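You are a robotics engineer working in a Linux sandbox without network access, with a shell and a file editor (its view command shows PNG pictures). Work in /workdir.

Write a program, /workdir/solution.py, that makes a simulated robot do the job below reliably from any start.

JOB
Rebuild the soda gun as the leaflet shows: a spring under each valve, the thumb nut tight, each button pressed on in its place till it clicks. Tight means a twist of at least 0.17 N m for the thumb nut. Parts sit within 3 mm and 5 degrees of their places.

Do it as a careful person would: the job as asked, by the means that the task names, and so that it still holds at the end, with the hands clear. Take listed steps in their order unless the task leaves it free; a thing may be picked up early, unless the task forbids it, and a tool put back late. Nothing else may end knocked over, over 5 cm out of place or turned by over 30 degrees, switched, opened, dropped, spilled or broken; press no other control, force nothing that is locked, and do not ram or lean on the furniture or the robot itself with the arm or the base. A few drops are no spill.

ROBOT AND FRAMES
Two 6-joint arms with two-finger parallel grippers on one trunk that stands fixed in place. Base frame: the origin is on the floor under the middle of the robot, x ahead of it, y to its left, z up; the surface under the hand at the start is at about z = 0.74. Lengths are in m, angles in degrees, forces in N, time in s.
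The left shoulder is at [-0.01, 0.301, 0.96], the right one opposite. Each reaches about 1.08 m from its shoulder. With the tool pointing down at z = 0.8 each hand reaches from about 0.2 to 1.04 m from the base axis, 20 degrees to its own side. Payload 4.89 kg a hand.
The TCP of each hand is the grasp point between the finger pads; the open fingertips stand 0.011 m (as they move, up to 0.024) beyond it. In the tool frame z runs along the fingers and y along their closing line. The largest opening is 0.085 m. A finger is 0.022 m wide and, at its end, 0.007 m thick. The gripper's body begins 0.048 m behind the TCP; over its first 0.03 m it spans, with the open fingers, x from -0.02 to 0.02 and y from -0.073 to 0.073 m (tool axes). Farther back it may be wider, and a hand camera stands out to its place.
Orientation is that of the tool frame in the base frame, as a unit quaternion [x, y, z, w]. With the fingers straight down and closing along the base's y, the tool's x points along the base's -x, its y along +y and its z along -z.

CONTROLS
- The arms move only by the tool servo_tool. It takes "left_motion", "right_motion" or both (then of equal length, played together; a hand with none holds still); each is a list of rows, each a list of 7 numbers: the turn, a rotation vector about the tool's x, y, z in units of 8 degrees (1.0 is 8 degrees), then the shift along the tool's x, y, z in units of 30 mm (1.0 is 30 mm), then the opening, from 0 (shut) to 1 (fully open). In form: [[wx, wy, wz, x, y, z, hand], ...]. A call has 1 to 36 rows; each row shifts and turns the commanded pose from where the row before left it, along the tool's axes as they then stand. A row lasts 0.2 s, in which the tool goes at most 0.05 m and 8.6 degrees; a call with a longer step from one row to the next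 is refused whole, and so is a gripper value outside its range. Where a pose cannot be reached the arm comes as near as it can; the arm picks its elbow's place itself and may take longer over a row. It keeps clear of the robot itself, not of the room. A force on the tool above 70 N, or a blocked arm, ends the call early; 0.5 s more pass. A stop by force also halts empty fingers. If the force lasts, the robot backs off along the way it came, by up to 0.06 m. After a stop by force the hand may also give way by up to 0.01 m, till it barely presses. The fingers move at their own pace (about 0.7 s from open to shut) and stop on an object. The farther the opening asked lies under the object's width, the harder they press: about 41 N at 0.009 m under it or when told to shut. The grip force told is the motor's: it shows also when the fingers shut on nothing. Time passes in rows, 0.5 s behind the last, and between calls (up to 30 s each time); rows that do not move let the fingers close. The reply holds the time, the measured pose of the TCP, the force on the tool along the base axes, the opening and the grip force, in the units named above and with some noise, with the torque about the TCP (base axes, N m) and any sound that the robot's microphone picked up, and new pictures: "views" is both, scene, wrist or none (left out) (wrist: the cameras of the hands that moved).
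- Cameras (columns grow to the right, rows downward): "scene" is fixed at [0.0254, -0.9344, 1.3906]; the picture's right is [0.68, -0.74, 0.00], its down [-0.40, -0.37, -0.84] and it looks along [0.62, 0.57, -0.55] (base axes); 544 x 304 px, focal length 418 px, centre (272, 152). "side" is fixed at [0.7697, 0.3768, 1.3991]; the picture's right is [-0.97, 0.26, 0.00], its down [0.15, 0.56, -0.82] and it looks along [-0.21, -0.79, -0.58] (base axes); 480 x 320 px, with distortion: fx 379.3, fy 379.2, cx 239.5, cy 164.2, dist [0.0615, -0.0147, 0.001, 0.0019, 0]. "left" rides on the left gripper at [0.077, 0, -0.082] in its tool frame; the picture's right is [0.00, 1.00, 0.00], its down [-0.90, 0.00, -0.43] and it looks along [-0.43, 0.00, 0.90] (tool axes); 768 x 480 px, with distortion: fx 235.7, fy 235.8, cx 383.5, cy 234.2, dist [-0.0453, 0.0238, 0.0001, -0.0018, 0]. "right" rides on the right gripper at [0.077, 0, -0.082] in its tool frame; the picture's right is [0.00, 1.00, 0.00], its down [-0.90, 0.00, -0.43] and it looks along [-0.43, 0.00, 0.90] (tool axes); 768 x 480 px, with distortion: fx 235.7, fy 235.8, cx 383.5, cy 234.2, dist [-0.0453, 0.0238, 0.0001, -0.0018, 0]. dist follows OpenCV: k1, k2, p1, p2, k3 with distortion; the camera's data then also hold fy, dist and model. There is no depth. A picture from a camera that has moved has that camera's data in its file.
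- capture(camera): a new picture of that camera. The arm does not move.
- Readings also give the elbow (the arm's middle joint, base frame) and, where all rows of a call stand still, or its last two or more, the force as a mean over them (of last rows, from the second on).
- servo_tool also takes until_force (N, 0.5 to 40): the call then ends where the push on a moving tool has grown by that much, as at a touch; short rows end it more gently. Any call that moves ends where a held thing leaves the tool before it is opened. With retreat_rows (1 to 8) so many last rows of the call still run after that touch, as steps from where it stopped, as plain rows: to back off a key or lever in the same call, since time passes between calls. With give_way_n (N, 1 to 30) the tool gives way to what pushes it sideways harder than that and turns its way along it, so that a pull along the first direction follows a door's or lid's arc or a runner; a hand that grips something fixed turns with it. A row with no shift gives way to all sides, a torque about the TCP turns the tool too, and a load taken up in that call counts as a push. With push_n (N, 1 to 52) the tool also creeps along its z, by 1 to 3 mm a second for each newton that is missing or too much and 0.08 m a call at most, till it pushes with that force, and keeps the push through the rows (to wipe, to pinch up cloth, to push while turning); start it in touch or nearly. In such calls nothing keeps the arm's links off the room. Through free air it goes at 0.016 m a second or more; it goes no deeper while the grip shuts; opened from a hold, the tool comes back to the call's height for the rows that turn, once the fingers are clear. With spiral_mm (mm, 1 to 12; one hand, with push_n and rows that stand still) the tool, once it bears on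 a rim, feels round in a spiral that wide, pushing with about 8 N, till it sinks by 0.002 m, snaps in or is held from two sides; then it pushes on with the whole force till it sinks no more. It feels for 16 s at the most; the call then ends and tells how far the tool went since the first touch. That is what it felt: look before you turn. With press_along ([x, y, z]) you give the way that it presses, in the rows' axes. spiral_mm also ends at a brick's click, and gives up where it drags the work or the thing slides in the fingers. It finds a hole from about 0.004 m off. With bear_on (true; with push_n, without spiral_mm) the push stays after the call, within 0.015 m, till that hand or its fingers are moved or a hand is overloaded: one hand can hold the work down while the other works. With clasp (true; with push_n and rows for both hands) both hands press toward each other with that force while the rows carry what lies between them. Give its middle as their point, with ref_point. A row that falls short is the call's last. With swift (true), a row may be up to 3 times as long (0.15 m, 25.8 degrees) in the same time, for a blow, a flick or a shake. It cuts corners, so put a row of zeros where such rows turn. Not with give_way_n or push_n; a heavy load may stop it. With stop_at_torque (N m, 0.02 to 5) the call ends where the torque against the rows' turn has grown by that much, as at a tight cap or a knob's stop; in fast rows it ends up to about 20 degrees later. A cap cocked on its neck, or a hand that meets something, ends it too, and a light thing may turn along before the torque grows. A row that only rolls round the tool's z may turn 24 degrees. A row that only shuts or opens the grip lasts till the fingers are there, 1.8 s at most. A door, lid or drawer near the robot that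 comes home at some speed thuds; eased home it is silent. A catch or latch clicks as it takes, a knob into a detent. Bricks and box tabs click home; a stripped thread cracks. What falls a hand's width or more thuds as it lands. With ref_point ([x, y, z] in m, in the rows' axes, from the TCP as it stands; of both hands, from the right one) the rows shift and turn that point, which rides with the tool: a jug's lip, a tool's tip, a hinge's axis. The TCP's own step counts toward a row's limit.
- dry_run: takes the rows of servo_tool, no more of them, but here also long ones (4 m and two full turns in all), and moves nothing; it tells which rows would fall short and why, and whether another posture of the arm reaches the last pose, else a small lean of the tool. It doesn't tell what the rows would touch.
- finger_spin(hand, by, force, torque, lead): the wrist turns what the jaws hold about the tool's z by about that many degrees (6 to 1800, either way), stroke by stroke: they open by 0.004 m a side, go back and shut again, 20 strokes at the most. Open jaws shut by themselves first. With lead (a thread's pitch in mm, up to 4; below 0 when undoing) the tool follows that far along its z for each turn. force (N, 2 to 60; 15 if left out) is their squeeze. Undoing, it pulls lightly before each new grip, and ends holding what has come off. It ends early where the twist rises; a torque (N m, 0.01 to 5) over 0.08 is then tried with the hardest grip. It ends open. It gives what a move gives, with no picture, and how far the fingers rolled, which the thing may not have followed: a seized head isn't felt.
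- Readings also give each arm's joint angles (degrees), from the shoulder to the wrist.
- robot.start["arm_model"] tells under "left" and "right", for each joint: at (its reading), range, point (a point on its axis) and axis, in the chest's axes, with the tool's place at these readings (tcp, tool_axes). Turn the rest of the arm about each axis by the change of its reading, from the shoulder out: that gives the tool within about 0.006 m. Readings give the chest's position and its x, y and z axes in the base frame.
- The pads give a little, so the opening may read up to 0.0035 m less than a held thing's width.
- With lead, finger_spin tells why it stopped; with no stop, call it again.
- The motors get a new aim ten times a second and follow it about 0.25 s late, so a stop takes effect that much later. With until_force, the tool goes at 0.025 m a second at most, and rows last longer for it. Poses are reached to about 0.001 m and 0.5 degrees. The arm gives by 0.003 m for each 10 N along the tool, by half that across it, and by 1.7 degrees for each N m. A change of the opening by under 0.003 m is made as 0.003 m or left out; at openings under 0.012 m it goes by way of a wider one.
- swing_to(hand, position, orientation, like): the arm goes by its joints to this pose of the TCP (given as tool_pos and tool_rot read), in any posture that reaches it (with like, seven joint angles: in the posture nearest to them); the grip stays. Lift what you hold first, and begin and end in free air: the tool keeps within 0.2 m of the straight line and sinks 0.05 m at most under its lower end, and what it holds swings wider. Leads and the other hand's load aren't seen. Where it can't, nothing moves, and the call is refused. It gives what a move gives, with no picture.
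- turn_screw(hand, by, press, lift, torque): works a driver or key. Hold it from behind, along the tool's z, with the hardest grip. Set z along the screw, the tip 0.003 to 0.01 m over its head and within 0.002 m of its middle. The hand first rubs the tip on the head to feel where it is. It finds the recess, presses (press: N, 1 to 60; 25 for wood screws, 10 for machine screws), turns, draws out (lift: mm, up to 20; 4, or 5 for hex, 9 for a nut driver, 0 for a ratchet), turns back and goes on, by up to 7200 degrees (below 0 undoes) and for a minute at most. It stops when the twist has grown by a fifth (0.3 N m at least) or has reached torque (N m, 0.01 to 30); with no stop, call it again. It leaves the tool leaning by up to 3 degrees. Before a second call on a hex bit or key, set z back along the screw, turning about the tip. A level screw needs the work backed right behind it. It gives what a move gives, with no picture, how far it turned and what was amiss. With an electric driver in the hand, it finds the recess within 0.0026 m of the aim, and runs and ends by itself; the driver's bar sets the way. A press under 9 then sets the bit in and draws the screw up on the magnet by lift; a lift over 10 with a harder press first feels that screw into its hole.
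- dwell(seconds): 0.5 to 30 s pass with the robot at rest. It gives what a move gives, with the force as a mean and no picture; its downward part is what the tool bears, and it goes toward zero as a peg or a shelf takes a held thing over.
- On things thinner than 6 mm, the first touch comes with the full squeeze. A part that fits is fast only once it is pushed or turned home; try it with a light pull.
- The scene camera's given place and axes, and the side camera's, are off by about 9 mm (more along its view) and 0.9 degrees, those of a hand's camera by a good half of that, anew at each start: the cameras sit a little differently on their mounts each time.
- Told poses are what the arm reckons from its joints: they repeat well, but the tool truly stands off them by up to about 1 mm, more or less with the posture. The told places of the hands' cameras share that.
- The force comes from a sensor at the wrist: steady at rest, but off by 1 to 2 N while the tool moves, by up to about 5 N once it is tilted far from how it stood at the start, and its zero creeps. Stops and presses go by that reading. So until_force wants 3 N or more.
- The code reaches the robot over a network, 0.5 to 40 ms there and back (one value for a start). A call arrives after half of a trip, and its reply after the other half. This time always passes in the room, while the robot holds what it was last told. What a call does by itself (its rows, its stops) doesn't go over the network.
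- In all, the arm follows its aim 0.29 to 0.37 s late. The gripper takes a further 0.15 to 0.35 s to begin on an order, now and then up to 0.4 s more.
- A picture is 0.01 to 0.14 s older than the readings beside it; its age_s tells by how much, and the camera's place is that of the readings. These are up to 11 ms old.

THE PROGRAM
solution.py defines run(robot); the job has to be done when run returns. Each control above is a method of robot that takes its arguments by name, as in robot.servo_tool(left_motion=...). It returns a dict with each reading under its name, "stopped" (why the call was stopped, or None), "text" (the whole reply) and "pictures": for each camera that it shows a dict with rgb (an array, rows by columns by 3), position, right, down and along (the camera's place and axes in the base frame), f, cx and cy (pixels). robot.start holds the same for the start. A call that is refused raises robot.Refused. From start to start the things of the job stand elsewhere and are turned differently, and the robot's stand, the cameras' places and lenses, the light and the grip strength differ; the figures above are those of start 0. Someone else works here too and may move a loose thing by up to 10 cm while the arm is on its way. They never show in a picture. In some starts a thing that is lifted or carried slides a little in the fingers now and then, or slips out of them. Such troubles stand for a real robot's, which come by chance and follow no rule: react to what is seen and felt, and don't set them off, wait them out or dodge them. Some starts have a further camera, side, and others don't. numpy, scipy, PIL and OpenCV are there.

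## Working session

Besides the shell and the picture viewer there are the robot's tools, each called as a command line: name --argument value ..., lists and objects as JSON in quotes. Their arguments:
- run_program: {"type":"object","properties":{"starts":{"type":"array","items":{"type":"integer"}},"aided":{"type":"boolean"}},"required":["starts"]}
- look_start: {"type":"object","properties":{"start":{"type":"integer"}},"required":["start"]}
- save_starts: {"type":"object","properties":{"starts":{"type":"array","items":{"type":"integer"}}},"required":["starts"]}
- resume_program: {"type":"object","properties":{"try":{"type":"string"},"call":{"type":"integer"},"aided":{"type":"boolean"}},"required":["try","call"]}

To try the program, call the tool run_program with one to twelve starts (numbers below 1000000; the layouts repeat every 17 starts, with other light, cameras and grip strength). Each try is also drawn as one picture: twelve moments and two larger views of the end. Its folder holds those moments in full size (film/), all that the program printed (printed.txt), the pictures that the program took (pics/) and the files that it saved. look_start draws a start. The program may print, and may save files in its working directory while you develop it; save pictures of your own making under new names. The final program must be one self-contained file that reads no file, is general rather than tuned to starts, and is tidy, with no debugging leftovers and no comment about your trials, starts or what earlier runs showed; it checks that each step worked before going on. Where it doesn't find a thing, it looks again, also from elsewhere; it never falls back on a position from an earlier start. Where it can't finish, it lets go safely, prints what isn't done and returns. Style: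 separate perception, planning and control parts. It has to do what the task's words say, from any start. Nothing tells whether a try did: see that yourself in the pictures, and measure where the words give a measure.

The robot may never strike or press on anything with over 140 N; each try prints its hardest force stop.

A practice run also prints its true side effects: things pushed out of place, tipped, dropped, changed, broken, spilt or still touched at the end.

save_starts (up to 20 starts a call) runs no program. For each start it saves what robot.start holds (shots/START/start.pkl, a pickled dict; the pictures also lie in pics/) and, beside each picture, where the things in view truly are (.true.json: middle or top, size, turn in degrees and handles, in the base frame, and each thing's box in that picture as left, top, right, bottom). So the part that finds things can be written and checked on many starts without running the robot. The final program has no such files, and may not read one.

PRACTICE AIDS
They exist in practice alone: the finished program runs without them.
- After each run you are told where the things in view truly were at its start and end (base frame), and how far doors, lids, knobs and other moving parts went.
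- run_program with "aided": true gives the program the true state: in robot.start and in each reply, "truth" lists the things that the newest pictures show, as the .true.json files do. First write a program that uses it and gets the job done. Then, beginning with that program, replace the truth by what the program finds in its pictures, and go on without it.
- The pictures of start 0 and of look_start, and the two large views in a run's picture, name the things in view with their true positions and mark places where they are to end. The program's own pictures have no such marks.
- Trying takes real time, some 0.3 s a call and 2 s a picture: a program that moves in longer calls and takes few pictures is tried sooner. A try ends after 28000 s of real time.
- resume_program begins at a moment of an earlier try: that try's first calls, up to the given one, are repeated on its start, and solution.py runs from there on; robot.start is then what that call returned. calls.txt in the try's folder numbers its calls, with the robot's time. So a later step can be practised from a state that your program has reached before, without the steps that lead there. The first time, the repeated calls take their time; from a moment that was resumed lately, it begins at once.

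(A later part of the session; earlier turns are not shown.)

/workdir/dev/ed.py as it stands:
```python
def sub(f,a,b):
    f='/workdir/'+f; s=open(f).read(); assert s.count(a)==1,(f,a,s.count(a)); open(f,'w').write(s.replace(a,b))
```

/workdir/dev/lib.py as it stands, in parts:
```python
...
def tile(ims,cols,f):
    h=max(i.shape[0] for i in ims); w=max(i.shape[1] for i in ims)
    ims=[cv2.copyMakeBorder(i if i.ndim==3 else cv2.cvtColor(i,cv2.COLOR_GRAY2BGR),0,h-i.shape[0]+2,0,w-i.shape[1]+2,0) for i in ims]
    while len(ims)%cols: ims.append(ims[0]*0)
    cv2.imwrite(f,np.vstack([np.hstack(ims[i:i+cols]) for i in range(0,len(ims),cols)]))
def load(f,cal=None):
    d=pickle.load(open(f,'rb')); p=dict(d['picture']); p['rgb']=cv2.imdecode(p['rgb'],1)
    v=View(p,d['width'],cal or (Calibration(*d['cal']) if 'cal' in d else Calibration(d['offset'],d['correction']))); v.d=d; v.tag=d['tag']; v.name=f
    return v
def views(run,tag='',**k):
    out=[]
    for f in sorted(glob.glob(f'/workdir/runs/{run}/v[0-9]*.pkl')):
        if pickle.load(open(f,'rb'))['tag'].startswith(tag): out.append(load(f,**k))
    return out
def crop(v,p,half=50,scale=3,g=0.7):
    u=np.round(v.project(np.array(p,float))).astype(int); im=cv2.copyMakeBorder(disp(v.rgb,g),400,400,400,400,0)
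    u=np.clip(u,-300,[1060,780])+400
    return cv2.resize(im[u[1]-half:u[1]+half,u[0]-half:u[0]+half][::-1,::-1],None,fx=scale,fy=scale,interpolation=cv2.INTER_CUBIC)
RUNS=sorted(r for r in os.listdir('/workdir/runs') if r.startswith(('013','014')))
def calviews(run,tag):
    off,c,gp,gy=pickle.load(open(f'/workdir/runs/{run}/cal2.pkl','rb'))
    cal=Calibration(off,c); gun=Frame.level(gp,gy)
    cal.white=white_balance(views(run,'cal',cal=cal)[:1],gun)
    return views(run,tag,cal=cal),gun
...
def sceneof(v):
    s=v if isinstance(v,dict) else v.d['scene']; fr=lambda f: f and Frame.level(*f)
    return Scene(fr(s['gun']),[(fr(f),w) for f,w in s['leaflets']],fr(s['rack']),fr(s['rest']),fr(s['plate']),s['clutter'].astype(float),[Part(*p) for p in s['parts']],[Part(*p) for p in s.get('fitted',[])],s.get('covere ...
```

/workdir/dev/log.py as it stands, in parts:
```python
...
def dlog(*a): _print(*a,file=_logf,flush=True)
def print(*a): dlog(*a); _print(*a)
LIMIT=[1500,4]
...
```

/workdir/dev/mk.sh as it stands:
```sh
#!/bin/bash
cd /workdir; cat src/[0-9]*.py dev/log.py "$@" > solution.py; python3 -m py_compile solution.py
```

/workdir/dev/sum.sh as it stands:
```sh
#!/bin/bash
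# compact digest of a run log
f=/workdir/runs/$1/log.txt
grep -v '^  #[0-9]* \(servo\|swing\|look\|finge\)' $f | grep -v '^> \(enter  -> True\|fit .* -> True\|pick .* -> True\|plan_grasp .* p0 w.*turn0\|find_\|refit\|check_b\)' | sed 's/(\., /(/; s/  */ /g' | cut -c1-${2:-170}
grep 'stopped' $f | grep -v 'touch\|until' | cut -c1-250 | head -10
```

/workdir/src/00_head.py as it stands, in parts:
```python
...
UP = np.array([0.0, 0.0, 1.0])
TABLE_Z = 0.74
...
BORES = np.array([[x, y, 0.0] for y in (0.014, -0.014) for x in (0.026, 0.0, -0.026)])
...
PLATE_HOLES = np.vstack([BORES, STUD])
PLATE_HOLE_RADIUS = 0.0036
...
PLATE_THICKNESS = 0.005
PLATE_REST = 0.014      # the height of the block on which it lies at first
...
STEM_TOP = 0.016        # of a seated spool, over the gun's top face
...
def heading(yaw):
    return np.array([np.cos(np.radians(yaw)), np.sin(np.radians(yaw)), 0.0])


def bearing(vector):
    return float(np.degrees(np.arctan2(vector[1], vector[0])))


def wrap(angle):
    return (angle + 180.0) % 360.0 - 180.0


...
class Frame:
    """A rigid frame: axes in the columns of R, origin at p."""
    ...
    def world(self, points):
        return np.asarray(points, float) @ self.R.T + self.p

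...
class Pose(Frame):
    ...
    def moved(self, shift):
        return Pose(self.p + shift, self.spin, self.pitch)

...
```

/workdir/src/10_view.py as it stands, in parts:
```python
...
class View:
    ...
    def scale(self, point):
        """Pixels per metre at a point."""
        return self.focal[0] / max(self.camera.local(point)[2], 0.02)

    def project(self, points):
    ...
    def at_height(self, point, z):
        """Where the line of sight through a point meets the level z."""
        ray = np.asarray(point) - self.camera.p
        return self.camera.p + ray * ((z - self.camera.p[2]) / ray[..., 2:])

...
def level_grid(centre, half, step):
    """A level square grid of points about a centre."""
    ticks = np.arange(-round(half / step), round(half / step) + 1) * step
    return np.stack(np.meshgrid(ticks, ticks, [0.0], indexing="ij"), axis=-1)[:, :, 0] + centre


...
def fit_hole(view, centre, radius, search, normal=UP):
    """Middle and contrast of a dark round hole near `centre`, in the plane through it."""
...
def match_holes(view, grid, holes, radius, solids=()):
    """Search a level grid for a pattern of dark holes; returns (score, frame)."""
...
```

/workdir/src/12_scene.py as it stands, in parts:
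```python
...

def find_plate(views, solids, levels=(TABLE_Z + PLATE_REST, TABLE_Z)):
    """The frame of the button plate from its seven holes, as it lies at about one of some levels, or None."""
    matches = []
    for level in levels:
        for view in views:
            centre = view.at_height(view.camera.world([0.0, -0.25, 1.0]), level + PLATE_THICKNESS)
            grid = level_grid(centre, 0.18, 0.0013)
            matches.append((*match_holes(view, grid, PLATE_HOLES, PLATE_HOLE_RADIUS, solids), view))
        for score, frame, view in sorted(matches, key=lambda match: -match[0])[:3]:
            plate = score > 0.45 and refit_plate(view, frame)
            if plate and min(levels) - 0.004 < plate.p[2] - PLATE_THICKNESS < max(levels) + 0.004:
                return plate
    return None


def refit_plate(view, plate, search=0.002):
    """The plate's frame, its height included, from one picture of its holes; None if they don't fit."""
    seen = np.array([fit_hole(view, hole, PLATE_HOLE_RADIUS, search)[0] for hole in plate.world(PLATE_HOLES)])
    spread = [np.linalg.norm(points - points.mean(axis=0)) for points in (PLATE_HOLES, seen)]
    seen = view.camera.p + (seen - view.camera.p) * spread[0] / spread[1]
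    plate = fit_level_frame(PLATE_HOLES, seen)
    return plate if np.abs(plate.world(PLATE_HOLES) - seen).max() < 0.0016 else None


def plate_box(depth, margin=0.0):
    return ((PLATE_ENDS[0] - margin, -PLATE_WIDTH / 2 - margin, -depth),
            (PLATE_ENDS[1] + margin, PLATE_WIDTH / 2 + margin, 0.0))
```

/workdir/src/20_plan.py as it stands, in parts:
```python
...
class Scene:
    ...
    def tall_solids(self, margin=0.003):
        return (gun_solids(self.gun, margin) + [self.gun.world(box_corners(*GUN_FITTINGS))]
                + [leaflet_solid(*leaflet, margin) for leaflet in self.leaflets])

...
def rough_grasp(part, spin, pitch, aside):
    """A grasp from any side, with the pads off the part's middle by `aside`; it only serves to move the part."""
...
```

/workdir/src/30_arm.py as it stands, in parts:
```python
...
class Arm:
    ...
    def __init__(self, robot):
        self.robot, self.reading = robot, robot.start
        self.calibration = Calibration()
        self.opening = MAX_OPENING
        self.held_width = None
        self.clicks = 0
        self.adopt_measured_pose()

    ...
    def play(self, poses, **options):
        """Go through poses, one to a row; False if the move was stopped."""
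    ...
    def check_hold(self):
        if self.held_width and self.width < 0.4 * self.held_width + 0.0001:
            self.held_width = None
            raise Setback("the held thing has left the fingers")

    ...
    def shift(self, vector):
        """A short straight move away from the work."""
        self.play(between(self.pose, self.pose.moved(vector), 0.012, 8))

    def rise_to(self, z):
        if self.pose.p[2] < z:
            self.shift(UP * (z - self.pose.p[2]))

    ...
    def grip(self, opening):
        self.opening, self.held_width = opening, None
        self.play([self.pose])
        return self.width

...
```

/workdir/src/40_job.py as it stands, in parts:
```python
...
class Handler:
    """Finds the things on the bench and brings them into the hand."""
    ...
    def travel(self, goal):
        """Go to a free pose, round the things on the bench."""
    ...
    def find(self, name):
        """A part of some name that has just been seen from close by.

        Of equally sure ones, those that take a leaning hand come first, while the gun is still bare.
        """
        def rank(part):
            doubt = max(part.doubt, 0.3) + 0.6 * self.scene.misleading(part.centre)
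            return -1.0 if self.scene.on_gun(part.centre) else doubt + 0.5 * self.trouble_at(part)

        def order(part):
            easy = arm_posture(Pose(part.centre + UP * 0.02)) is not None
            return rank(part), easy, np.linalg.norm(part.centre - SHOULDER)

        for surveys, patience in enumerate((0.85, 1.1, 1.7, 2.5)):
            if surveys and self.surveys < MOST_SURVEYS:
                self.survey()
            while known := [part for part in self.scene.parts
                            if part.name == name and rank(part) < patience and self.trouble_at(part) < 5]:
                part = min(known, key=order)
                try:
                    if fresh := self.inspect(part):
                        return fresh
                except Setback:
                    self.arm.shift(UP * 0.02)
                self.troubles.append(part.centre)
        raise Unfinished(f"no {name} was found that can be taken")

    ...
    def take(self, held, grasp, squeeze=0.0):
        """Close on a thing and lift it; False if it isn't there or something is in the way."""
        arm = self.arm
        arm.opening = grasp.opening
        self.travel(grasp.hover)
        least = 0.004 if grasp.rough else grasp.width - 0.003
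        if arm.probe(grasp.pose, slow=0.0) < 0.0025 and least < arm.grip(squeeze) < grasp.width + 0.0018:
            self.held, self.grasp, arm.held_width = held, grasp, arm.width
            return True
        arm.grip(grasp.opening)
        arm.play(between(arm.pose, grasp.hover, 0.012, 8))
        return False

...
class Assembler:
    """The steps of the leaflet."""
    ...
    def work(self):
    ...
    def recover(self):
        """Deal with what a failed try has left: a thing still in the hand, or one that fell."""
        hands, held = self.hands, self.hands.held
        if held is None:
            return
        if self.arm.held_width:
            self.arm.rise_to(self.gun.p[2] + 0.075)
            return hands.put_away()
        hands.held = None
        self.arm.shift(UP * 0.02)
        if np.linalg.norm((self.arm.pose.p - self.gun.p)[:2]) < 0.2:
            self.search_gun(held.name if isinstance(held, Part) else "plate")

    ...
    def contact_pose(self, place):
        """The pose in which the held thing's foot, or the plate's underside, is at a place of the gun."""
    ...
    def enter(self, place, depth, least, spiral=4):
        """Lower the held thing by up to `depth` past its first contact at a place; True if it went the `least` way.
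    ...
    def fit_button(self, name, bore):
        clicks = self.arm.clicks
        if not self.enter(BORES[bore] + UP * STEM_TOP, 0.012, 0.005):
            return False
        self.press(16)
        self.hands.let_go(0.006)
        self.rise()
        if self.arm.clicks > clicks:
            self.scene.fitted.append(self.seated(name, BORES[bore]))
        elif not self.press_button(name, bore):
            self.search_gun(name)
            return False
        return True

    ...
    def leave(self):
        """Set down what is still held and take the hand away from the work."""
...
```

```bash
cd /workdir; python3 - <<'E'
exec(open('/workdir/dev/ed.py').read())
f='src/30_arm.py'
sub(f,'''        if self.held_width and self.width < 0.4 * self.held_width + 0.0001:
            self.held_width = None
''','''        if self.holding and self.width < self.opening + 0.0035:
            self.holding = False
''')
sub(f,'''        self.held_width = None
        self.clicks''','''        self.holding = False
        self.clicks''')
sub(f,'self.opening, self.held_width = opening, None','self.opening, self.holding = opening, False')
sub(f,'''        self.held_width = None
        self.reading''','''        self.holding = False
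        self.reading''')
sub(f,'''    def rise_to(self, z):''','''    def back_off(self):
        with suppress(Setback):
            self.shift(UP * 0.02)

    def rise_to(self, z):''')
f='src/40_job.py'
sub(f,'''self.held, self.grasp, arm.held_width = held, grasp, arm.width''','self.held, self.grasp, arm.holding = held, grasp, True')
s=open('/workdir/'+f).read().replace('self.arm.held_width','self.arm.holding').replace('self.arm.shift(UP * 0.02)','self.arm.back_off()'); open('/workdir/'+f,'w').write(s)
sub(f,'''        if not self.enter(BORES[bore] + UP * STEM_TOP, 0.012, 0.005):
''','''        if not self.enter(BORES[bore] + UP * STEM_TOP, 0.012, 0.005) and self.arm.clicks == clicks:
''')
E
cat > dev/x2.py <<'E'

def _run(robot):
    LIMIT[:]=[2200,12]
    A=Assembler(robot); H=A.hands; arm=A.arm; rng=np.random.default_rng(2)
    keep=[('spring',0),('spring',1),('spool',0),('spool',1),('plate',None),('red',0),('white',1)]
    A.todo=list(keep)
    inject={('spring',0):['here'],('spring',1):['gun'],('spool',0):['here'],('spool',1):['gun'],('plate',None):['here'],('red',0):['here'],('white',1):['gun']}
    state={'rough':0}
    cb=Assembler.check_bores
    def check(self,name):
        before=list(self.todo); self.todo=self.todo+[(name,k) for k in range(2,6)]
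        v=cb(self,name); dlog('BORES empty',[s for s in self.todo if s[0]==name]); self.todo=[s for s in self.todo if s in keep]; return v
    Assembler.check_bores=check
    hv=Assembler.hover
    def hover(self,place):
        q=inject.get(self.todo[0])
        if q:
            how=q.pop()
            if how=='gun':
                p=self.contact_pose([-0.012,0.003,0.024]); H.travel(p)
            else: arm.shift(UP*0.02+(heading(arm.pose.spin)*0.025 if self.todo[0][0]=='plate' else 0))
            o=arm.opening; w=arm.width; arm.holding=False; arm.opening=w+0.015; arm.play([arm.pose.moved(UP*0.004*k) for k in range(1,5)])
            arm.opening=o; arm.holding=True; state['rough']=how=='here'; dlog('INJECTED',how,self.todo[0]); arm.play([arm.pose]*4)
        hv(self,place)
    Assembler.hover=hover
    gc=grasp_choices
    def choices(part):
        if state['rough'] and not part.upright:
            state['rough']=0; y=bearing(part.axis); off=rng.choice([30,45,60]); pitch,aside=[(0,0.006),(30,0),(0,0),(-15,-0.006)][rng.integers(4)]
            dlog('ROUGH',off,pitch,aside); yield [rough_grasp(part,wrap(y+off+k),pitch,aside) for k in (0,180)]
        yield from gc(part)
    globals()['grasp_choices']=choices
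    fe=Handler.find
    def find(self,name):
        if state.get('only')!=name and name in('spring','spool'):
            state['only']=name
        return fe(self,name)
    ex=Handler.explore
    # hide all but two springs and two spools from the search, so that the dropped one has to be found
    def explore(self):
        if self.scene: return
        ex(self); hid=[]
        for n in ('spring','spool'):
            ps=sorted([p for p in self.scene.parts if p.name==n and p.doubt<0.8 and p.upright],key=lambda p:np.linalg.norm(p.centre-self.scene.gun.p+[0.15,0,0]))
            hid+=[p.centre for p in ps[2:]]+[p.centre for p in self.scene.parts if p.name==n and not p.upright]
        self.troubles+=hid*5
    Handler.explore=explore
    while A.todo:
        try: A.work()
        except Unfinished as e: print('UNFINISHED',A.todo.pop(0),e); H.surveys=min(H.surveys,6)
    A.leave()
E
dev/mk.sh dev/x2.py
```

```text
(no output)
```

run_program --starts '[2]' --aided true

```text
start 2: the program ran to its end; ended at 1240 s after 556 calls; force stops 0; side effects: none; picture: runs/021_start2/film.png
truly, at the start (base frame, m): valve spring middle [0.86, -0.068, 0.748], turned 126.0 degrees; valve spool middle [0.604, 0.0, 0.754], turned -68.0 degrees; valve spring middle [0.454, -0.175, 0.748], turned -74.0 degrees; valve spring middle [0.656, -0.181, 0.748], turned -153.0 degrees; valve spool middle [0.645, -0.454, 0.754], turned -165.0 degrees; valve spring middle [0.932, -0.071, 0.748], turned -63.0 degrees; valve spool middle [0.68, -0.237, 0.754], turned 129.0 degrees; valve spring middle [0.684, -0.615, 0.748], turned 81.0 degrees; valve spool middle [0.402, -0.105, 0.754], turned -165.0 degrees; valve spring middle [0.713, -0.484, 0.748],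 turned 32.0 degrees; valve spool middle [0.65, -0.515, 0.754], turned 15.0 degrees; button plate middle [0.729, -0.057, 0.756], turned 4.0 degrees; thumb nut middle [0.513, -0.248, 0.748], turned -5.0 degrees; white push button middle [0.568, -0.419, 0.747], turned 127.0 degrees; yellow push button middle [0.585, -0.501, 0.747], turned -91.0 degrees; red push button middle [0.402, -0.337, 0.747], turned -25.0 degrees
truly, at the end (base frame, m): valve spring middle [0.86, -0.068, 0.748], turned 126.0 degrees; valve spool middle [0.754, -0.194, 0.827], turned -68.0 degrees; valve spring middle [0.754, -0.169, 0.805], turned -15.0 degrees; valve spring middle [0.754, -0.195, 0.805], turned 145.0 degrees; valve spool middle [0.645, -0.454, 0.754], turned -165.0 degrees; valve spool middle [0.754, -0.168, 0.827], turned -147.0 degrees; valve spring middle [0.684, -0.615, 0.748], turned 81.0 degrees; valve spool middle [0.402, -0.105, 0.754], turned -165.0 degrees; valve spring middle [0.713, -0.484, 0.748], turned 32.0 degrees; valve spool middle [0.65, -0.515, 0.754], turned 15.0 degrees; button plate middle [0.785, -0.041, 0.754], turned 6.0 degrees; thumb nut middle [0.513, -0.248, 0.748], turned -5.0 degrees; white push button middle [0.755, -0.168, 0.837], turned 91.0 degrees; yellow push button middle [0.585, -0.501, 0.747], turned -91.0 degrees; red push button middle [0.754, -0.194, 0.837], turned -33.0 degrees; blue push button middle [0.817, -0.428, 0.747], turned 44.0 degrees
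UNFINISHED ('plate', None) the plate would not go in place
```

```bash
cd /workdir; dev/sum.sh 021_start2 150 | grep -v 'bore_signs\|^EXC fit' | head -120
```

```text
> calibrate -> ([ 0.0008 0.0032 0.0024 -0.0019 0.0003 0.0003], [ 0.7402 -0.1688 0.825 ] y-90.0, 0.1862) 1.8s
> survey (.) -> None 33.2s
> inspect (spring[ 0.4532 -0.174 0.748 ] 0.66) -> spring[ 0.4533 -0.1757 0.748 ] 0.68 1.4s
INJECTED here ('spring', 0)
EXC enter Setback the held thing has left the fingers
> inspect (spring[ 0.657 -0.1813 0.748 ] 0.63) -> spring[ 0.6562 -0.1814 0.748 ] 0.65 1.4s
> survey (.) -> None 28.8s
> inspect (spring[ 0.4336 -0.1763 0.746 ] axis[1. 0.05 0. ] 0.63) -> spring[ 0.4337 -0.1763 0.746 ] axis[1. 0.05 0. ] 0.57 5.4s
ROUGH 60 30 0
> plan_grasp -> Grasp([ 0.4299 -0.1837 0.7679] s-117 p30 w0.020 turn0) 0.0s
> put_away (.) -> None 0.1s
> inspect (spring[ 0.4602 -0.0088 0.746 ] axis[0.98 0.17 0. ] 0.57) -> spring[ 0.4582 -0.0006 0.746 ] axis[0.98 0.19 0. ] 0.55 5.6s
> plan_grasp -> Grasp([ 0.4435 -0.0034 0.767 ] s11 p-40 w0.012 turn90) 0.0s
> put_away (.) -> None 0.1s
> inspect (spring[ 0.4602 -0.0088 0.748 ] axis[ 0. 0. -1.] 0.55) -> spring[ 0.4596 -0.0096 0.748 ] 0.56 5.2s
INJECTED gun ('spring', 1)
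EXC enter Setback the held thing has left the fingers
BORES empty [('spring', 1), ('spring', 2), ('spring', 3), ('spring', 4), ('spring', 5)]
> spot_on_gun -> spring[ 0.7436 -0.1567 0.833 ] 0.63 5.2s
> search_gun (spring) -> None 5.9s
> inspect (spring[ 0.7436 -0.1567 0.833 ] 0.63) -> spring[ 0.7436 -0.1566 0.833 ] 0.62 3.4s
BORES empty [('spring', 2), ('spring', 3), ('spring', 4), ('spring', 5)]
> inspect (spool[ 0.6796 -0.2369 0.754 ] 0.80) -> spool[ 0.6794 -0.2373 0.754 ] 0.72 1.6s
INJECTED here ('spool', 0)
EXC enter Setback the held thing has left the fingers
BORES empty [('spool', 0), ('spool', 1), ('spool', 2), ('spool', 3), ('spool', 4), ('spool', 5)]
> spot_on_gun -> None 0.7s
> search_gun (spool) -> None 1.4s
> inspect (spool[0.604 0.0001 0.754 ] 0.77) -> spool[ 0.6034 -0.0002 0.754 ] 0.70 1.3s
> survey (.) -> None 28.8s
> inspect (spool[ 0.6791 -0.2376 0.754 ] 0.74) -> spool[ 0.6794 -0.2376 0.754 ] 0.73 1.4s
INJECTED gun ('spool', 1)
EXC enter Setback the held thing has left the fingers
BORES empty [('spool', 1), ('spool', 2), ('spool', 3), ('spool', 4), ('spool', 5)]
> spot_on_gun -> spool[ 0.7429 -0.1562 0.839 ] 0.68 7.6s
> search_gun (spool) -> None 8.4s
> inspect (spool[ 0.7429 -0.1562 0.839 ] 0.68) -> spool[ 0.7431 -0.1559 0.839 ] 0.69 3.9s
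BORES empty [('spool', 2), ('spool', 3), ('spool', 4), ('spool', 5)]
> plan_plate_grasp -> Grasp([ 0.6838 -0.0607 0.7697] s5 p0 w0.058 turn0) 0.3s
> fetch_plate (.) -> True 1.4s
INJECTED here ('plate', None)
> search_gun (plate) -> None 1.2s
> survey (.) -> None 31.7s
> fetch_plate (.) -> False 31.7s
> fit (plate, None) -> False 31.7s
> survey (.) -> None 39.0s
> fetch_plate (.) -> False 39.0s
> fit (plate, None) -> False 39.0s
> fetch_plate (.) -> False 1.5s
> fit (plate, None) -> False 1.5s
> survey (.) -> None 34.5s
> fetch_plate (.) -> False 34.5s
> fit (plate, None) -> False 34.5s
> fetch_plate (.) -> False 2.0s
> fit (plate, None) -> False 2.0s
> survey (.) -> None 26.6s
> fetch_plate (.) -> False 26.6s
> fit (plate, None) -> False 26.6s
> survey (.) -> None 28.2s
> fetch_plate (.) -> False 28.2s
> fit (plate, None) -> False 28.2s
> fetch_plate (.) -> False 1.9s
> fit (plate, None) -> False 1.9s
UNFINISHED ('plate', None) the plate would not go in place
> inspect (red[ 0.4026 -0.3373 0.747 ] 0.85) -> red[ 0.4021 -0.3375 0.747 ] 0.80 1.2s
INJECTED here ('red', 0)
EXC enter Setback the held thing has left the fingers
> survey (.) -> None 16.9s
> inspect (red[ 0.4074 -0.3404 0.747 ] 0.88) -> red[ 0.4076 -0.3412 0.747 ] 0.79 2.7s
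> touch -> 0.0187 0.0s
> touch -> 0.0187 0.0s
> press_button -> True 0.1s
> inspect (white[ 0.5674 -0.4179 0.747 ] 0.78) -> white[ 0.5674 -0.4187 0.747 ] 0.69 1.3s
INJECTED gun ('white', 1)
EXC enter Setback the held thing has left the fingers
> spot_on_gun -> white[ 0.743 -0.1577 0.832 ] 0.69 7.1s
> search_gun (white) -> None 7.8s
> inspect (white[ 0.743 -0.1577 0.832 ] 0.69) -> white[ 0.7431 -0.1574 0.832 ] 0.72 3.0s
> touch -> 0.0188 0.0s
> touch -> 0.0188 0.1s
> press_button -> True 0.1s
END calls 556 clock 1240 real 2208 cpu 351
```

```bash
cd /workdir; sed -n '/INJECTED here (.plate/,+22p' runs/021_start2/log.txt | cut -c1-200; grep -A12 'pick (., red' runs/021_start2/log.txt | tail -12 | cut -c1-130;  grep -c snap runs/021_start2/log.txt; cat > /tmp/v.py <<'E'
exec(open('/workdir/dev/lib.py').read())
vs=views('021_start2','fetch_plate'); print([v.name[-8:] for v in vs]); print([t for t in vs[-1].d['truth'] if 'plate' in t['name']])
im=cv2.imread(sorted(glob.glob('runs/021_start2/film/*.png'))[-1])
tile([crop(vs[0],[0.75,-0.05,0.755],150,2),crop(vs[-1],[0.76,-0.05,0.755],150,2),im],3,'pics/a.png')
E
python3 /tmp/v.py
```

```text
INJECTED here ('plate', None)
  #296 servo4  t666.2 p[0.7086, -0.0588, 0.8456] F[-0.2, 0.1, -0.4] w0.0399 f0 
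EXC fit Setback the held thing has left the fingers
  #297 servo2  t667.3 p[0.7086, -0.0588, 0.8658] F[-0.1, 0.3, -0.2] w0.0399 f0 
  #298 servo2  t668.4 p[0.7085, -0.0588, 0.8856] F[0.1, 0.4, -0.4] w0.0399 f0 
  #299 servo14  t672.0 p[0.7403, -0.2365, 0.8771] F[0.3, 0.4, -0.2] w0.0579 f0 
  #300 look search_gun
> find_plate  -> None 1.1s
> search_gun (., plate) -> None 1.2s
  #301 servo4  t674.6 p[0.7403, -0.2362, 0.9156] F[0.4, 0.0, -0.1] w0.0852 f0 
  #302 servo14  t678.2 p[0.8001, 0.0521, 0.9153] F[0.4, 0.0, -0.3] w0.0852 f0 
  #303 look survey
  #304 servo8  t680.7 p[0.8004, -0.1686, 0.915] F[0.2, 0.4, -0.4] w0.0852 f0 
  #305 look survey
  #306 servo9  t683.3 p[0.8015, -0.4184, 0.9151] F[0.5, 0.0, 0.2] w0.0852 f0 
  #307 look survey
  #308 servo7  t685.6 p[0.6213, -0.4188, 0.9155] F[0.2, -0.2, 0.1] w0.0852 f0 
  #309 look survey
  #310 servo9  t688.2 p[0.6205, -0.1685, 0.9157] F[0.5, 0.3, -0.4] w0.0852 f0 
  #311 look survey
  #312 servo8  t690.6 p[0.6205, 0.0514, 0.9154] F[0.2, 0.2, 0.0] w0.0852 f0 
  #313 look survey
  #314 servo7  t692.8 p[0.44, 0.0507, 0.9154] F[0.3, 0.5, -0.4] w0.0852 f0 
  #485 servo14  t1099.2 p[0.7547, -0.1952, 0.8901] F[0.1, 0.2, -0.4] w0.0156 f37 
  #486 servo12 {'until_force': 4.0} t1102.3 p[0.7546, -0.1953, 0.861] F[0.2, -0.3, 1.7] w0.0156 f36 
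> enter  -> True 0.1s
  #487 servo12 {'until_force': 16} t1105.2 p[0.755, -0.1949, 0.8609] F[0.0, 0.1, 2.5] w0.0156 f37 {'stopped': "stopped in row 12 (
  #488 servo2  t1107.0 p[0.7548, -0.1955, 0.8597] F[0.5, -0.2, -0.5] w0.0216 f0 
  #489 servo4  t1108.5 p[0.7548, -0.1953, 0.8981] F[0.1, 0.1, -0.5] w0.0216 f0 
  #490 servo3  t1109.8 p[0.7537, -0.195, 0.8926] F[-0.2, -0.3, -0.1] w0.0000 f30 
  #491 swing  t1110.7 p[0.7539, -0.1942, 0.8935] F[0.4, -0.1, -0.6] w0.0000 f30 
  #492 servo1  t1111.6 p[0.754, -0.1943, 0.8936] F[0.4, 0.2, -0.5] w0.0000 f30 
  #493 servo11 {'until_force': 4.0} t1114.5 p[0.7545, -0.1941, 0.8675] F[0.1, 0.2, 1.2] w0.0000 f27 {'stopped': "stopped in row 11
> touch  -> 0.0187 0.0s
  #494 servo13 {'until_force': 22} t1117.8 p[0.7559, -0.1945, 0.866] F[-0.5, 0.6, 21.1] w0.0000 f26 
0
['0289.pkl', '0353.pkl', '0386.pkl', '0439.pkl']
[{'name': 'button plate', 'centre': [0.785, -0.041, 0.754], 'size': [0.117, 0.058, 0.005], 'yaw': 6.0, 'tilt': 11, 'foot_top_z': [0.74, 0.768]}]
```

View /workdir/pics/a.png

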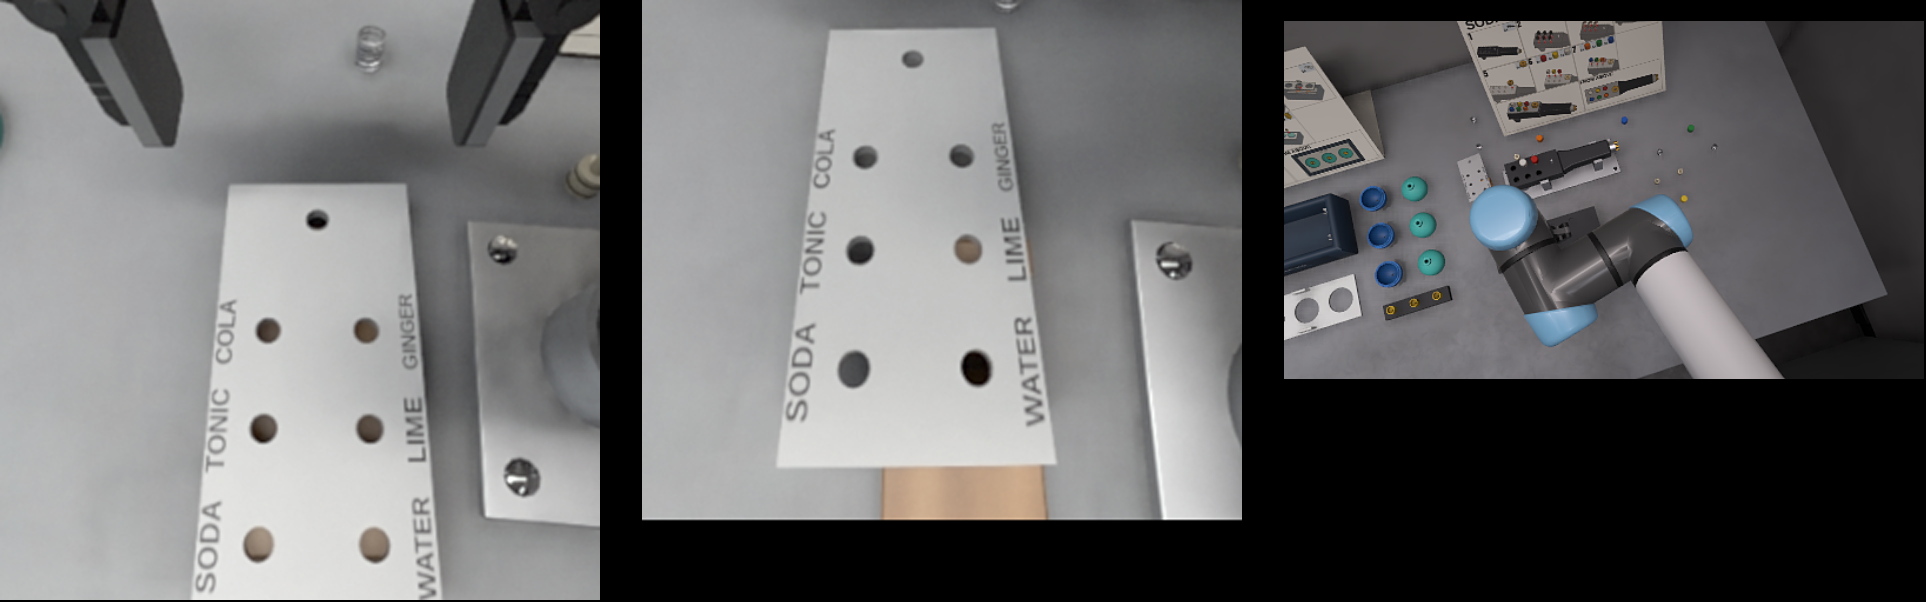

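```bash
cd /workdir; python3 - <<'E'
exec(open('/workdir/dev/ed.py').read())
f='src/12_scene.py'
s=open('/workdir/'+f).read(); i=s.index('def find_plate'); j=s.index('def plate_box')
open('/workdir/'+f,'w').write(s[:i]+'''def find_plate(views, solids, levels=(TABLE_Z + PLATE_REST, TABLE_Z)):
    """The frame of the button plate from its seven holes, as it lies at about one of some levels, or None."""
    matches = []
    for level in levels:
        for view in views:
            centre = view.at_height(view.camera.world([0.0, -0.25, 1.0]), level + PLATE_THICKNESS)
            grid = level_grid(centre, 0.18, 0.0013)
            matches.append((*match_holes(view, grid, PLATE_HOLES, PLATE_HOLE_RADIUS, solids), view))
        for score, frame, view in sorted(matches, key=lambda match: -match[0])[:4]:
            plate = score > 0.25 and refit_plate(view, frame)
            if plate and min(levels) - 0.005 < plate.p[2] - PLATE_THICKNESS < max(levels) + 0.009:
                return plate
    return None


def plate_pose(view, start, seen, stiffness):
    """The frame near another that puts the plate's holes where they are seen; stiffness keeps it level."""
    def frame(q):
        return Frame(Rotation.from_rotvec(q[3:]).as_matrix() @ start.R, start.p + q[:3])

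    def residual(q):
        return np.r_[(view.project(frame(q).world(PLATE_HOLES)) - pixels).ravel(), stiffness * frame(q).R[:2, 2]]

    pixels = view.project(seen)
    fit = least_squares(residual, np.zeros(6), x_scale=[1, 1, 1, 20, 20, 20], loss="soft_l1", f_scale=0.7)
    return frame(fit.x), np.abs(fit.fun[:-2]).max() / view.scale(start.p)


def refit_plate(view, plate):
    """The plate's exact frame, level if that fits, from one picture of its holes; None if they don't fit."""
    for search in (0.003, 0.003, 0.0015):
        holes = [fit_hole(view, hole, PLATE_HOLE_RADIUS, search, plate.R[:, 2]) for hole in plate.world(PLATE_HOLES)]
        seen = np.array([centre for centre, _ in holes])
        plate, miss = plate_pose(view, plate, seen, 2.0)
    level, level_miss = plate_pose(view, Frame.level(plate.p, plate.yaw), seen, 1000.0)
    DBG.append((miss,level_miss,max(s for _,s in holes),np.degrees(plate.R[2,:2]),plate.p,level.p))
    if max(scatter for _, scatter in holes) > 0.0006:
        return None
    return level if level_miss < 0.0007 else plate if miss < 0.0007 else None


'''+s[j:])
E
cat > dev/w8.py <<'E'
exec(open('/workdir/dev/lib.py').read())
DBG=[]
def show(tag,p):
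    print(tag,p and p.world([0.0145,0,-0.0025]).round(4),p and np.degrees(p.R[2,:2]).round(1),' | '.join('%.2f %.2f s%.2f %s'%(1e3*a,1e3*b,1e3*c,d.round()) for a,b,c,d,_,_ in DBG[-3:]),flush=True); DBG.clear()
if sys.argv[1]=='0':
  for run in ('015_start3','016_start0','016_start1','016_start4','016_start5','020_start23','021_start2'):
    for v in views(run,'f'):
        if v.tag.startswith('fetch_plate') or v.tag.startswith('fit_plate'):
            held=v.opening<0.06
            show(run+v.name[-8:-4],find_plate([v],[],(v.tool.p[2]-0.0165,) if held else (0.754,0.74)))
  vs=views('021_start2','survey'); vs=[v for v in vs if int(v.name[-8:-4])>300 and int(v.name[-8:-4])<480]
  groups=[];
  for v in vs:
    n=int(v.name[-8:-4])
    if groups and n-int(groups[-1][-1].name[-8:-4])<=3 and len(groups[-1])<(15,9,15)[(len(groups)+1)%3-1+1 if 0 else [1,0,2][(len(groups)+2)%3]]: groups[-1].append(v)
    else: groups.append([v])
  for g in groups: show('survey %d %s'%(len(g),g[0].name[-8:-4]),find_plate(g,sceneof(g[0]).tall_solids()))
else:
  for r in RUNS:
    vs,gun=calviews(r,'surv'); sc=sceneof(pickle.load(open(f'runs/{r}/scene2.pkl','rb')))
    p=find_plate(vs[:9],sc.tall_solids()); show(r[-4:]+' old %s'%sc.plate.world([0.0145,0,-0.0025]).round(4),p)
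E
(python3 dev/w8.py 0 > /tmp/a0 2>&1 & python3 dev/w8.py 1 > /tmp/a1 2>&1; wait); cat /tmp/a0 /tmp/a1
```

```text
015_start30171 [ 0.6967 -0.1504  0.7552] [0. 0.] 0.04 0.04 s0.05 [0. 0.]
015_start30177 [ 0.6898 -0.2834  0.8639] [0. 0.] 0.08 0.14 s0.05 [0. 0.]
016_start00182 [ 0.7177 -0.1104  0.7554] [-0.  0.] 0.05 0.06 s0.05 [-0.  0.]
016_start00188 [ 0.6892 -0.2834  0.8641] [0. 0.] 0.04 0.05 s0.04 [0. 0.]
016_start10182 [ 0.6891 -0.0648  0.7554] [-0.  0.] 0.05 0.06 s0.05 [-0.  0.]
016_start10188 [ 0.6896 -0.2328  0.8641] [-0. -0.] 0.03 0.05 s0.07 [-0. -0.]
016_start50172 None None 1.11 2.51 s0.41 [ 9. -2.] | 1.11 2.51 s0.41 [ 9. -2.] | 1.28 2.82 s0.28 [-8.  1.]
020_start230247 [ 0.8356 -0.0785  0.756 ] [ 0. -0.] 0.06 0.09 s0.05 [ 0. -0.]
020_start230253 [ 0.8412 -0.2324  0.8614] [0. 0.] 0.02 0.11 s0.05 [0. 1.]
021_start20289 [ 0.7286 -0.0572  0.7555] [0. 0.] 0.04 0.07 s0.03 [0. 0.]
021_start20353 [ 0.7843 -0.041   0.7536] [-11.5   0.1] 0.75 1.02 s0.17 [-6.  0.] | 0.04 3.26 s0.04 [-11.   0.]
021_start20386 [ 0.7845 -0.041   0.7538] [-11.5  -0.3] 0.84 1.02 s0.30 [-5.  0.] | 0.04 3.24 s0.04 [-12.  -0.]
021_start20439 [ 0.7845 -0.0408  0.7535] [-11.4  -0.2] 0.87 0.95 s0.29 [-5.  0.] | 0.04 3.27 s0.04 [-11.  -0.]
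survey 9 0303 [ 0.7554 -0.0444  0.762 ] [12.2  0.3] 0.82 1.98 s0.12 [10.  1.] | 0.46 2.93 s0.23 [12.  0.]
survey 15 0322 [ 0.7841 -0.0408  0.7528] [-10.8   0.5] 0.09 1.33 s0.05 [-11.   0.]
survey 15 0356 [ 0.7842 -0.041   0.7538] [-11.5  -0.6] 0.07 1.35 s0.05 [-12.  -1.]
survey 9 0389 [ 0.784  -0.0403  0.7536] [-11.4   0.1] 0.83 1.87 s0.15 [10.  1.] | 0.14 2.72 s0.08 [-11.   0.]
survey 15 0409 [ 0.7841 -0.0409  0.7528] [-11.1   0.3] 0.11 1.39 s0.05 [-11.   0.]
survey 9 0453 [ 0.784  -0.0407  0.7542] [-11.5   0.2] 1.17 1.83 s0.07 [8. 2.] | 0.08 2.65 s0.05 [-11.   0.]
1020 old [ 0.718  -0.1102  0.7558] [ 0.718  -0.1102  0.7559] [-0. -0.] 0.14 0.14 s0.05 [-0. -0.]
1021 old [ 0.6893 -0.0648  0.7561] [ 0.6893 -0.0647  0.756 ] [0. 0.] 0.06 0.08 s0.06 [0. 0.]
1022 old [ 0.7278 -0.0567  0.7559] [ 0.7278 -0.0568  0.7562] [-0. -0.] 0.07 0.10 s0.05 [-0. -0.]
1023 old [ 0.6959 -0.1507  0.7556] [ 0.6959 -0.1507  0.7557] [-0.  0.] 0.05 0.06 s0.07 [-0.  0.]
1024 old [ 0.7725 -0.0102  0.7559] [ 0.7725 -0.0102  0.7559] [0. 0.] 0.09 0.08 s0.06 [0. 0.]
1025 old [ 0.8335 -0.1057  0.7556] [ 0.8335 -0.1057  0.7556] [0. 0.] 0.12 0.13 s0.09 [0. 0.]
1026 old [ 0.8354 -0.0784  0.7556] [ 0.8354 -0.0784  0.7554] [-0.  0.] 0.10 0.11 s0.07 [-0.  0.]
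1027 old [ 0.8635 -0.052   0.7554] [ 0.8635 -0.052   0.7554] [ 0. -0.] 0.10 0.10 s0.07 [ 0. -0.]
1028 old [ 0.7812 -0.0107  0.7557] [ 0.7812 -0.0107  0.7557] [ 0. -0.] 0.12 0.12 s0.05 [ 0. -0.]
1029 old [ 0.7223 -0.1425  0.7553] [ 0.7223 -0.1425  0.7553] [-0. -0.] 0.06 0.06 s0.05 [ 0. -0.]
1030 old [ 0.6813 -0.1254  0.7561] [ 0.6813 -0.1254  0.7561] [ 0. -0.] 0.04 0.06 s0.08 [ 0. -0.]
1031 old [0.7646 0.0085 0.7559] [0.7646 0.0085 0.7559] [ 0. -0.] 0.07 0.08 s0.05 [ 0. -0.]
1032 old [ 0.7653 -0.0092  0.7553] [ 0.7653 -0.0092  0.7553] [-0.  0.] 0.08 0.08 s0.05 [-0.  0.]
1033 old [ 0.8956 -0.1814  0.7554] [ 0.8956 -0.1814  0.7551] [-0.  0.] 0.15 0.14 s0.07 [-0.  1.]
1034 old [ 0.7286 -0.1709  0.7553] [ 0.7286 -0.1709  0.7553] [-0. -0.] 0.06 0.06 s0.05 [-0. -0.]
1035 old [ 0.7115 -0.0235  0.756 ] [ 0.7115 -0.0235  0.7561] [-0.  0.] 0.13 0.11 s0.05 [-0.  0.]
1036 old [ 0.8167 -0.006   0.7561] [ 0.8167 -0.006   0.7561] [ 0. -0.] 0.06 0.06 s0.05 [ 0. -0.]
```

```bash
cd /workdir && ls src dev && wc -l src/* && cat dev/mk.sh && cat dev/log.py
```

```text
dev:
base.py
cam0.py
e1.py
e10.py
e2.py
e3.py
e4.py
e5.py
e6.py
e7.py
e8.py
e9.py
ed.py
lib.py
log.py
mk.sh
mont.py
recal.py
sum.sh
t1.py
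t10.py
t11.py
t12.py
t13.py
t14.py
t15.py
t16.py
t17.py
t2.py
t3.py
t4.py
t5.py
t6.py
t7.py
t8.py
t9.py
u1.py
u10.py
u11.py
u12.py
u13.py
u2.py
u3.py
u4.py
u5.py
u6.py
u7.py
u8.py
u9.py
w1.py
w2.py
w3.py
w4.py
w5.py
w6.py
w7.py
w8.py
x1.py
x2.py

src:
00_head.py
10_view.py
12_scene.py
14_parts.py
20_plan.py
30_arm.py
40_job.py
  151 src/00_head.py
  217 src/10_view.py
  165 src/12_scene.py
  274 src/14_parts.py
  465 src/20_plan.py
  127 src/30_arm.py
  490 src/40_job.py
 1889 total
#!/bin/bash
cd /workdir; cat src/[0-9]*.py dev/log.py "$@" > solution.py; python3 -m py_compile solution.py

# ---- dev logging ----
import pickle as _pk, time as _tm, sys as _sys, traceback as _tb
np.set_printoptions(precision=4,suppress=True,linewidth=220)
_logf=open('log.txt','a'); _print=print
def dlog(*a): _print(*a,file=_logf,flush=True)
def print(*a): dlog(*a); _print(*a)
LIMIT=[1500,4]
class _Spy:
    def __init__(s,robot):
        s.r=robot; s.start=robot.start; s.Refused=robot.Refused; s.n=0; s.last=robot.start; s.tag=''; s.truth=None
    def __getattr__(s,name):
        f=getattr(s.r,name)
        def call(**kw):
            if s.last['clock']>LIMIT[0] or _A and _A[0].hands.surveys>LIMIT[1]: raise RuntimeError('dev limit')
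            rep=f(**kw); s.n+=1; s.truth=rep.get('truth')
            if 'right_tool_pos' in rep:
                s.last=rep
                o={k:v for k,v in kw.items() if 'motion' not in k and k not in('like','orientation','hand','position')}
                dlog('  #%d %s%s %s t%.1f p%s F%s w%.4f f%.0f'%(s.n,name[:5],len(kw.get('right_motion',[])) or '',o or '',rep['clock'],rep['right_tool_pos'],rep['right_wrist_force'],rep['right_width'],rep['right_finger_force']),
                  {k:v for k,v in rep.items() if v is not None and k not in('text','pictures','clock','truth','chest position','chest axes') and not k.startswith(('left','right','stopped in'))} or '')
                first=rep['text'].split('\n')[0]
                if not first.startswith('clock') and not rep['stopped']: dlog('     TEXT',first[:400])
            return rep
        return call
_look=Arm.look
def _logged(self,*a,**k):
    v=_look(self,*a,**k); r=self.robot
    f=_sys._getframe(1); tag=f.f_code.co_name
    while tag in('look_at','look_and_centre','look_round','<listcomp>','look_at_gun','g'): f=f.f_back; tag=f.f_code.co_name
    if tag=='inspect': p=f.f_locals['part']; tag+=' %s %.4f %.4f %.4f'%(p.name,*p.centre)
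    dlog('  #%d look %s'%(r.n,tag))
    pic=dict(v.picture); pic['rgb']=cv2.imencode('.png',np.asarray(pic['rgb'],np.uint8))[1]
    _pk.dump(dict(picture=pic,width=v.opening,cal=(self.calibration.offset,self.calibration.mount,self.calibration.white),tag=tag,truth=r.truth,reading={k:x for k,x in r.last.items() if k not in('pictures','text')},pose=(self.pose.p,self.pose.spin,self.pose.pitch),scene=_dump_scene()),open('v%04d.pkl'%r.n,'wb'))
    return v
Arm.look=_logged
_A=[]
def _dump_scene():
    s=_A and _A[0].hands.scene
    if not s: return None
    fr=lambda f: f and (f.p,f.yaw)
    return dict(gun=fr(s.gun),leaflets=[(fr(f),w) for f,w in s.leaflets],rack=fr(s.rack),rest=fr(s.rest),plate=fr(s.plate),clutter=s.clutter.astype(np.float32),parts=[(p.name,p.centre,p.axis,p.score) for p in s.parts],fitted=[(p.name,p.centre,p.axis,p.score) for p in s.fitted],covered=s.covered)
def _show(x):
    if isinstance(x,Part): return '%s%s%s %.2f'%(x.name,x.centre,'' if x.upright else ' axis%s'%x.axis.round(2),x.score)
    if isinstance(x,Grasp): return 'Grasp(%s w%.3f turn%.0f)'%(_show(x.pose),x.width,x.turn)
    if isinstance(x,Pose): return '%s s%.0f p%.0f'%(x.p,x.spin,x.pitch)
    if isinstance(x,Frame): return '%s y%.1f'%(x.p,x.yaw)
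    if isinstance(x,(tuple,list)): return '('+', '.join(_show(y) for y in x[:8])+')'
    if isinstance(x,float): return '%.4f'%x
    if isinstance(x,np.ndarray) and x.size>8 or isinstance(x,(View,Scene,Handler,Assembler,Arm)): return '.'
    return str(x)
def _trace(owner,name,args=True):
    f=globals()[name] if owner is None else getattr(owner,name)
    def g(*a,**k):
        t=_tm.process_time()
        try: r=f(*a,**k)
        except Exception as e:
            dlog('EXC',name,type(e).__name__,e); raise
        dlog('>',name,_show(a) if args else '','->',_show(r),'%.1fs'%(_tm.process_time()-t)); return r
    if owner is None: globals()[name]=g
    else: setattr(owner,name,g)
for _n in('inspect','pick','fetch_plate','put_away','make_room','survey'): _trace(Handler,_n)
for _n in ['fit','enter','touch','press_button','check_bores','search_gun']: _trace(Assembler,_n,_n in('fit','search_gun'))
for _n in('spot_on_gun','bore_signs','plan_grasp','plan_plate_grasp','find_plate','refit_plate','calibrate','find_rack','find_leaflets'): _trace(None,_n,False)
_init=Assembler.__init__
def _init2(self,robot): _init(self,robot); _A.append(self)
Assembler.__init__=_init2
_run=run
def run(robot):
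    spy=_Spy(robot); t=_tm.time()
    try: _run(spy)
    except Exception: print(_tb.format_exc()[-900:])
    dlog('END calls %d clock %.0f real %.0f cpu %.0f'%(spy.n,spy.last['clock'],_tm.time()-t,_tm.process_time()))
```

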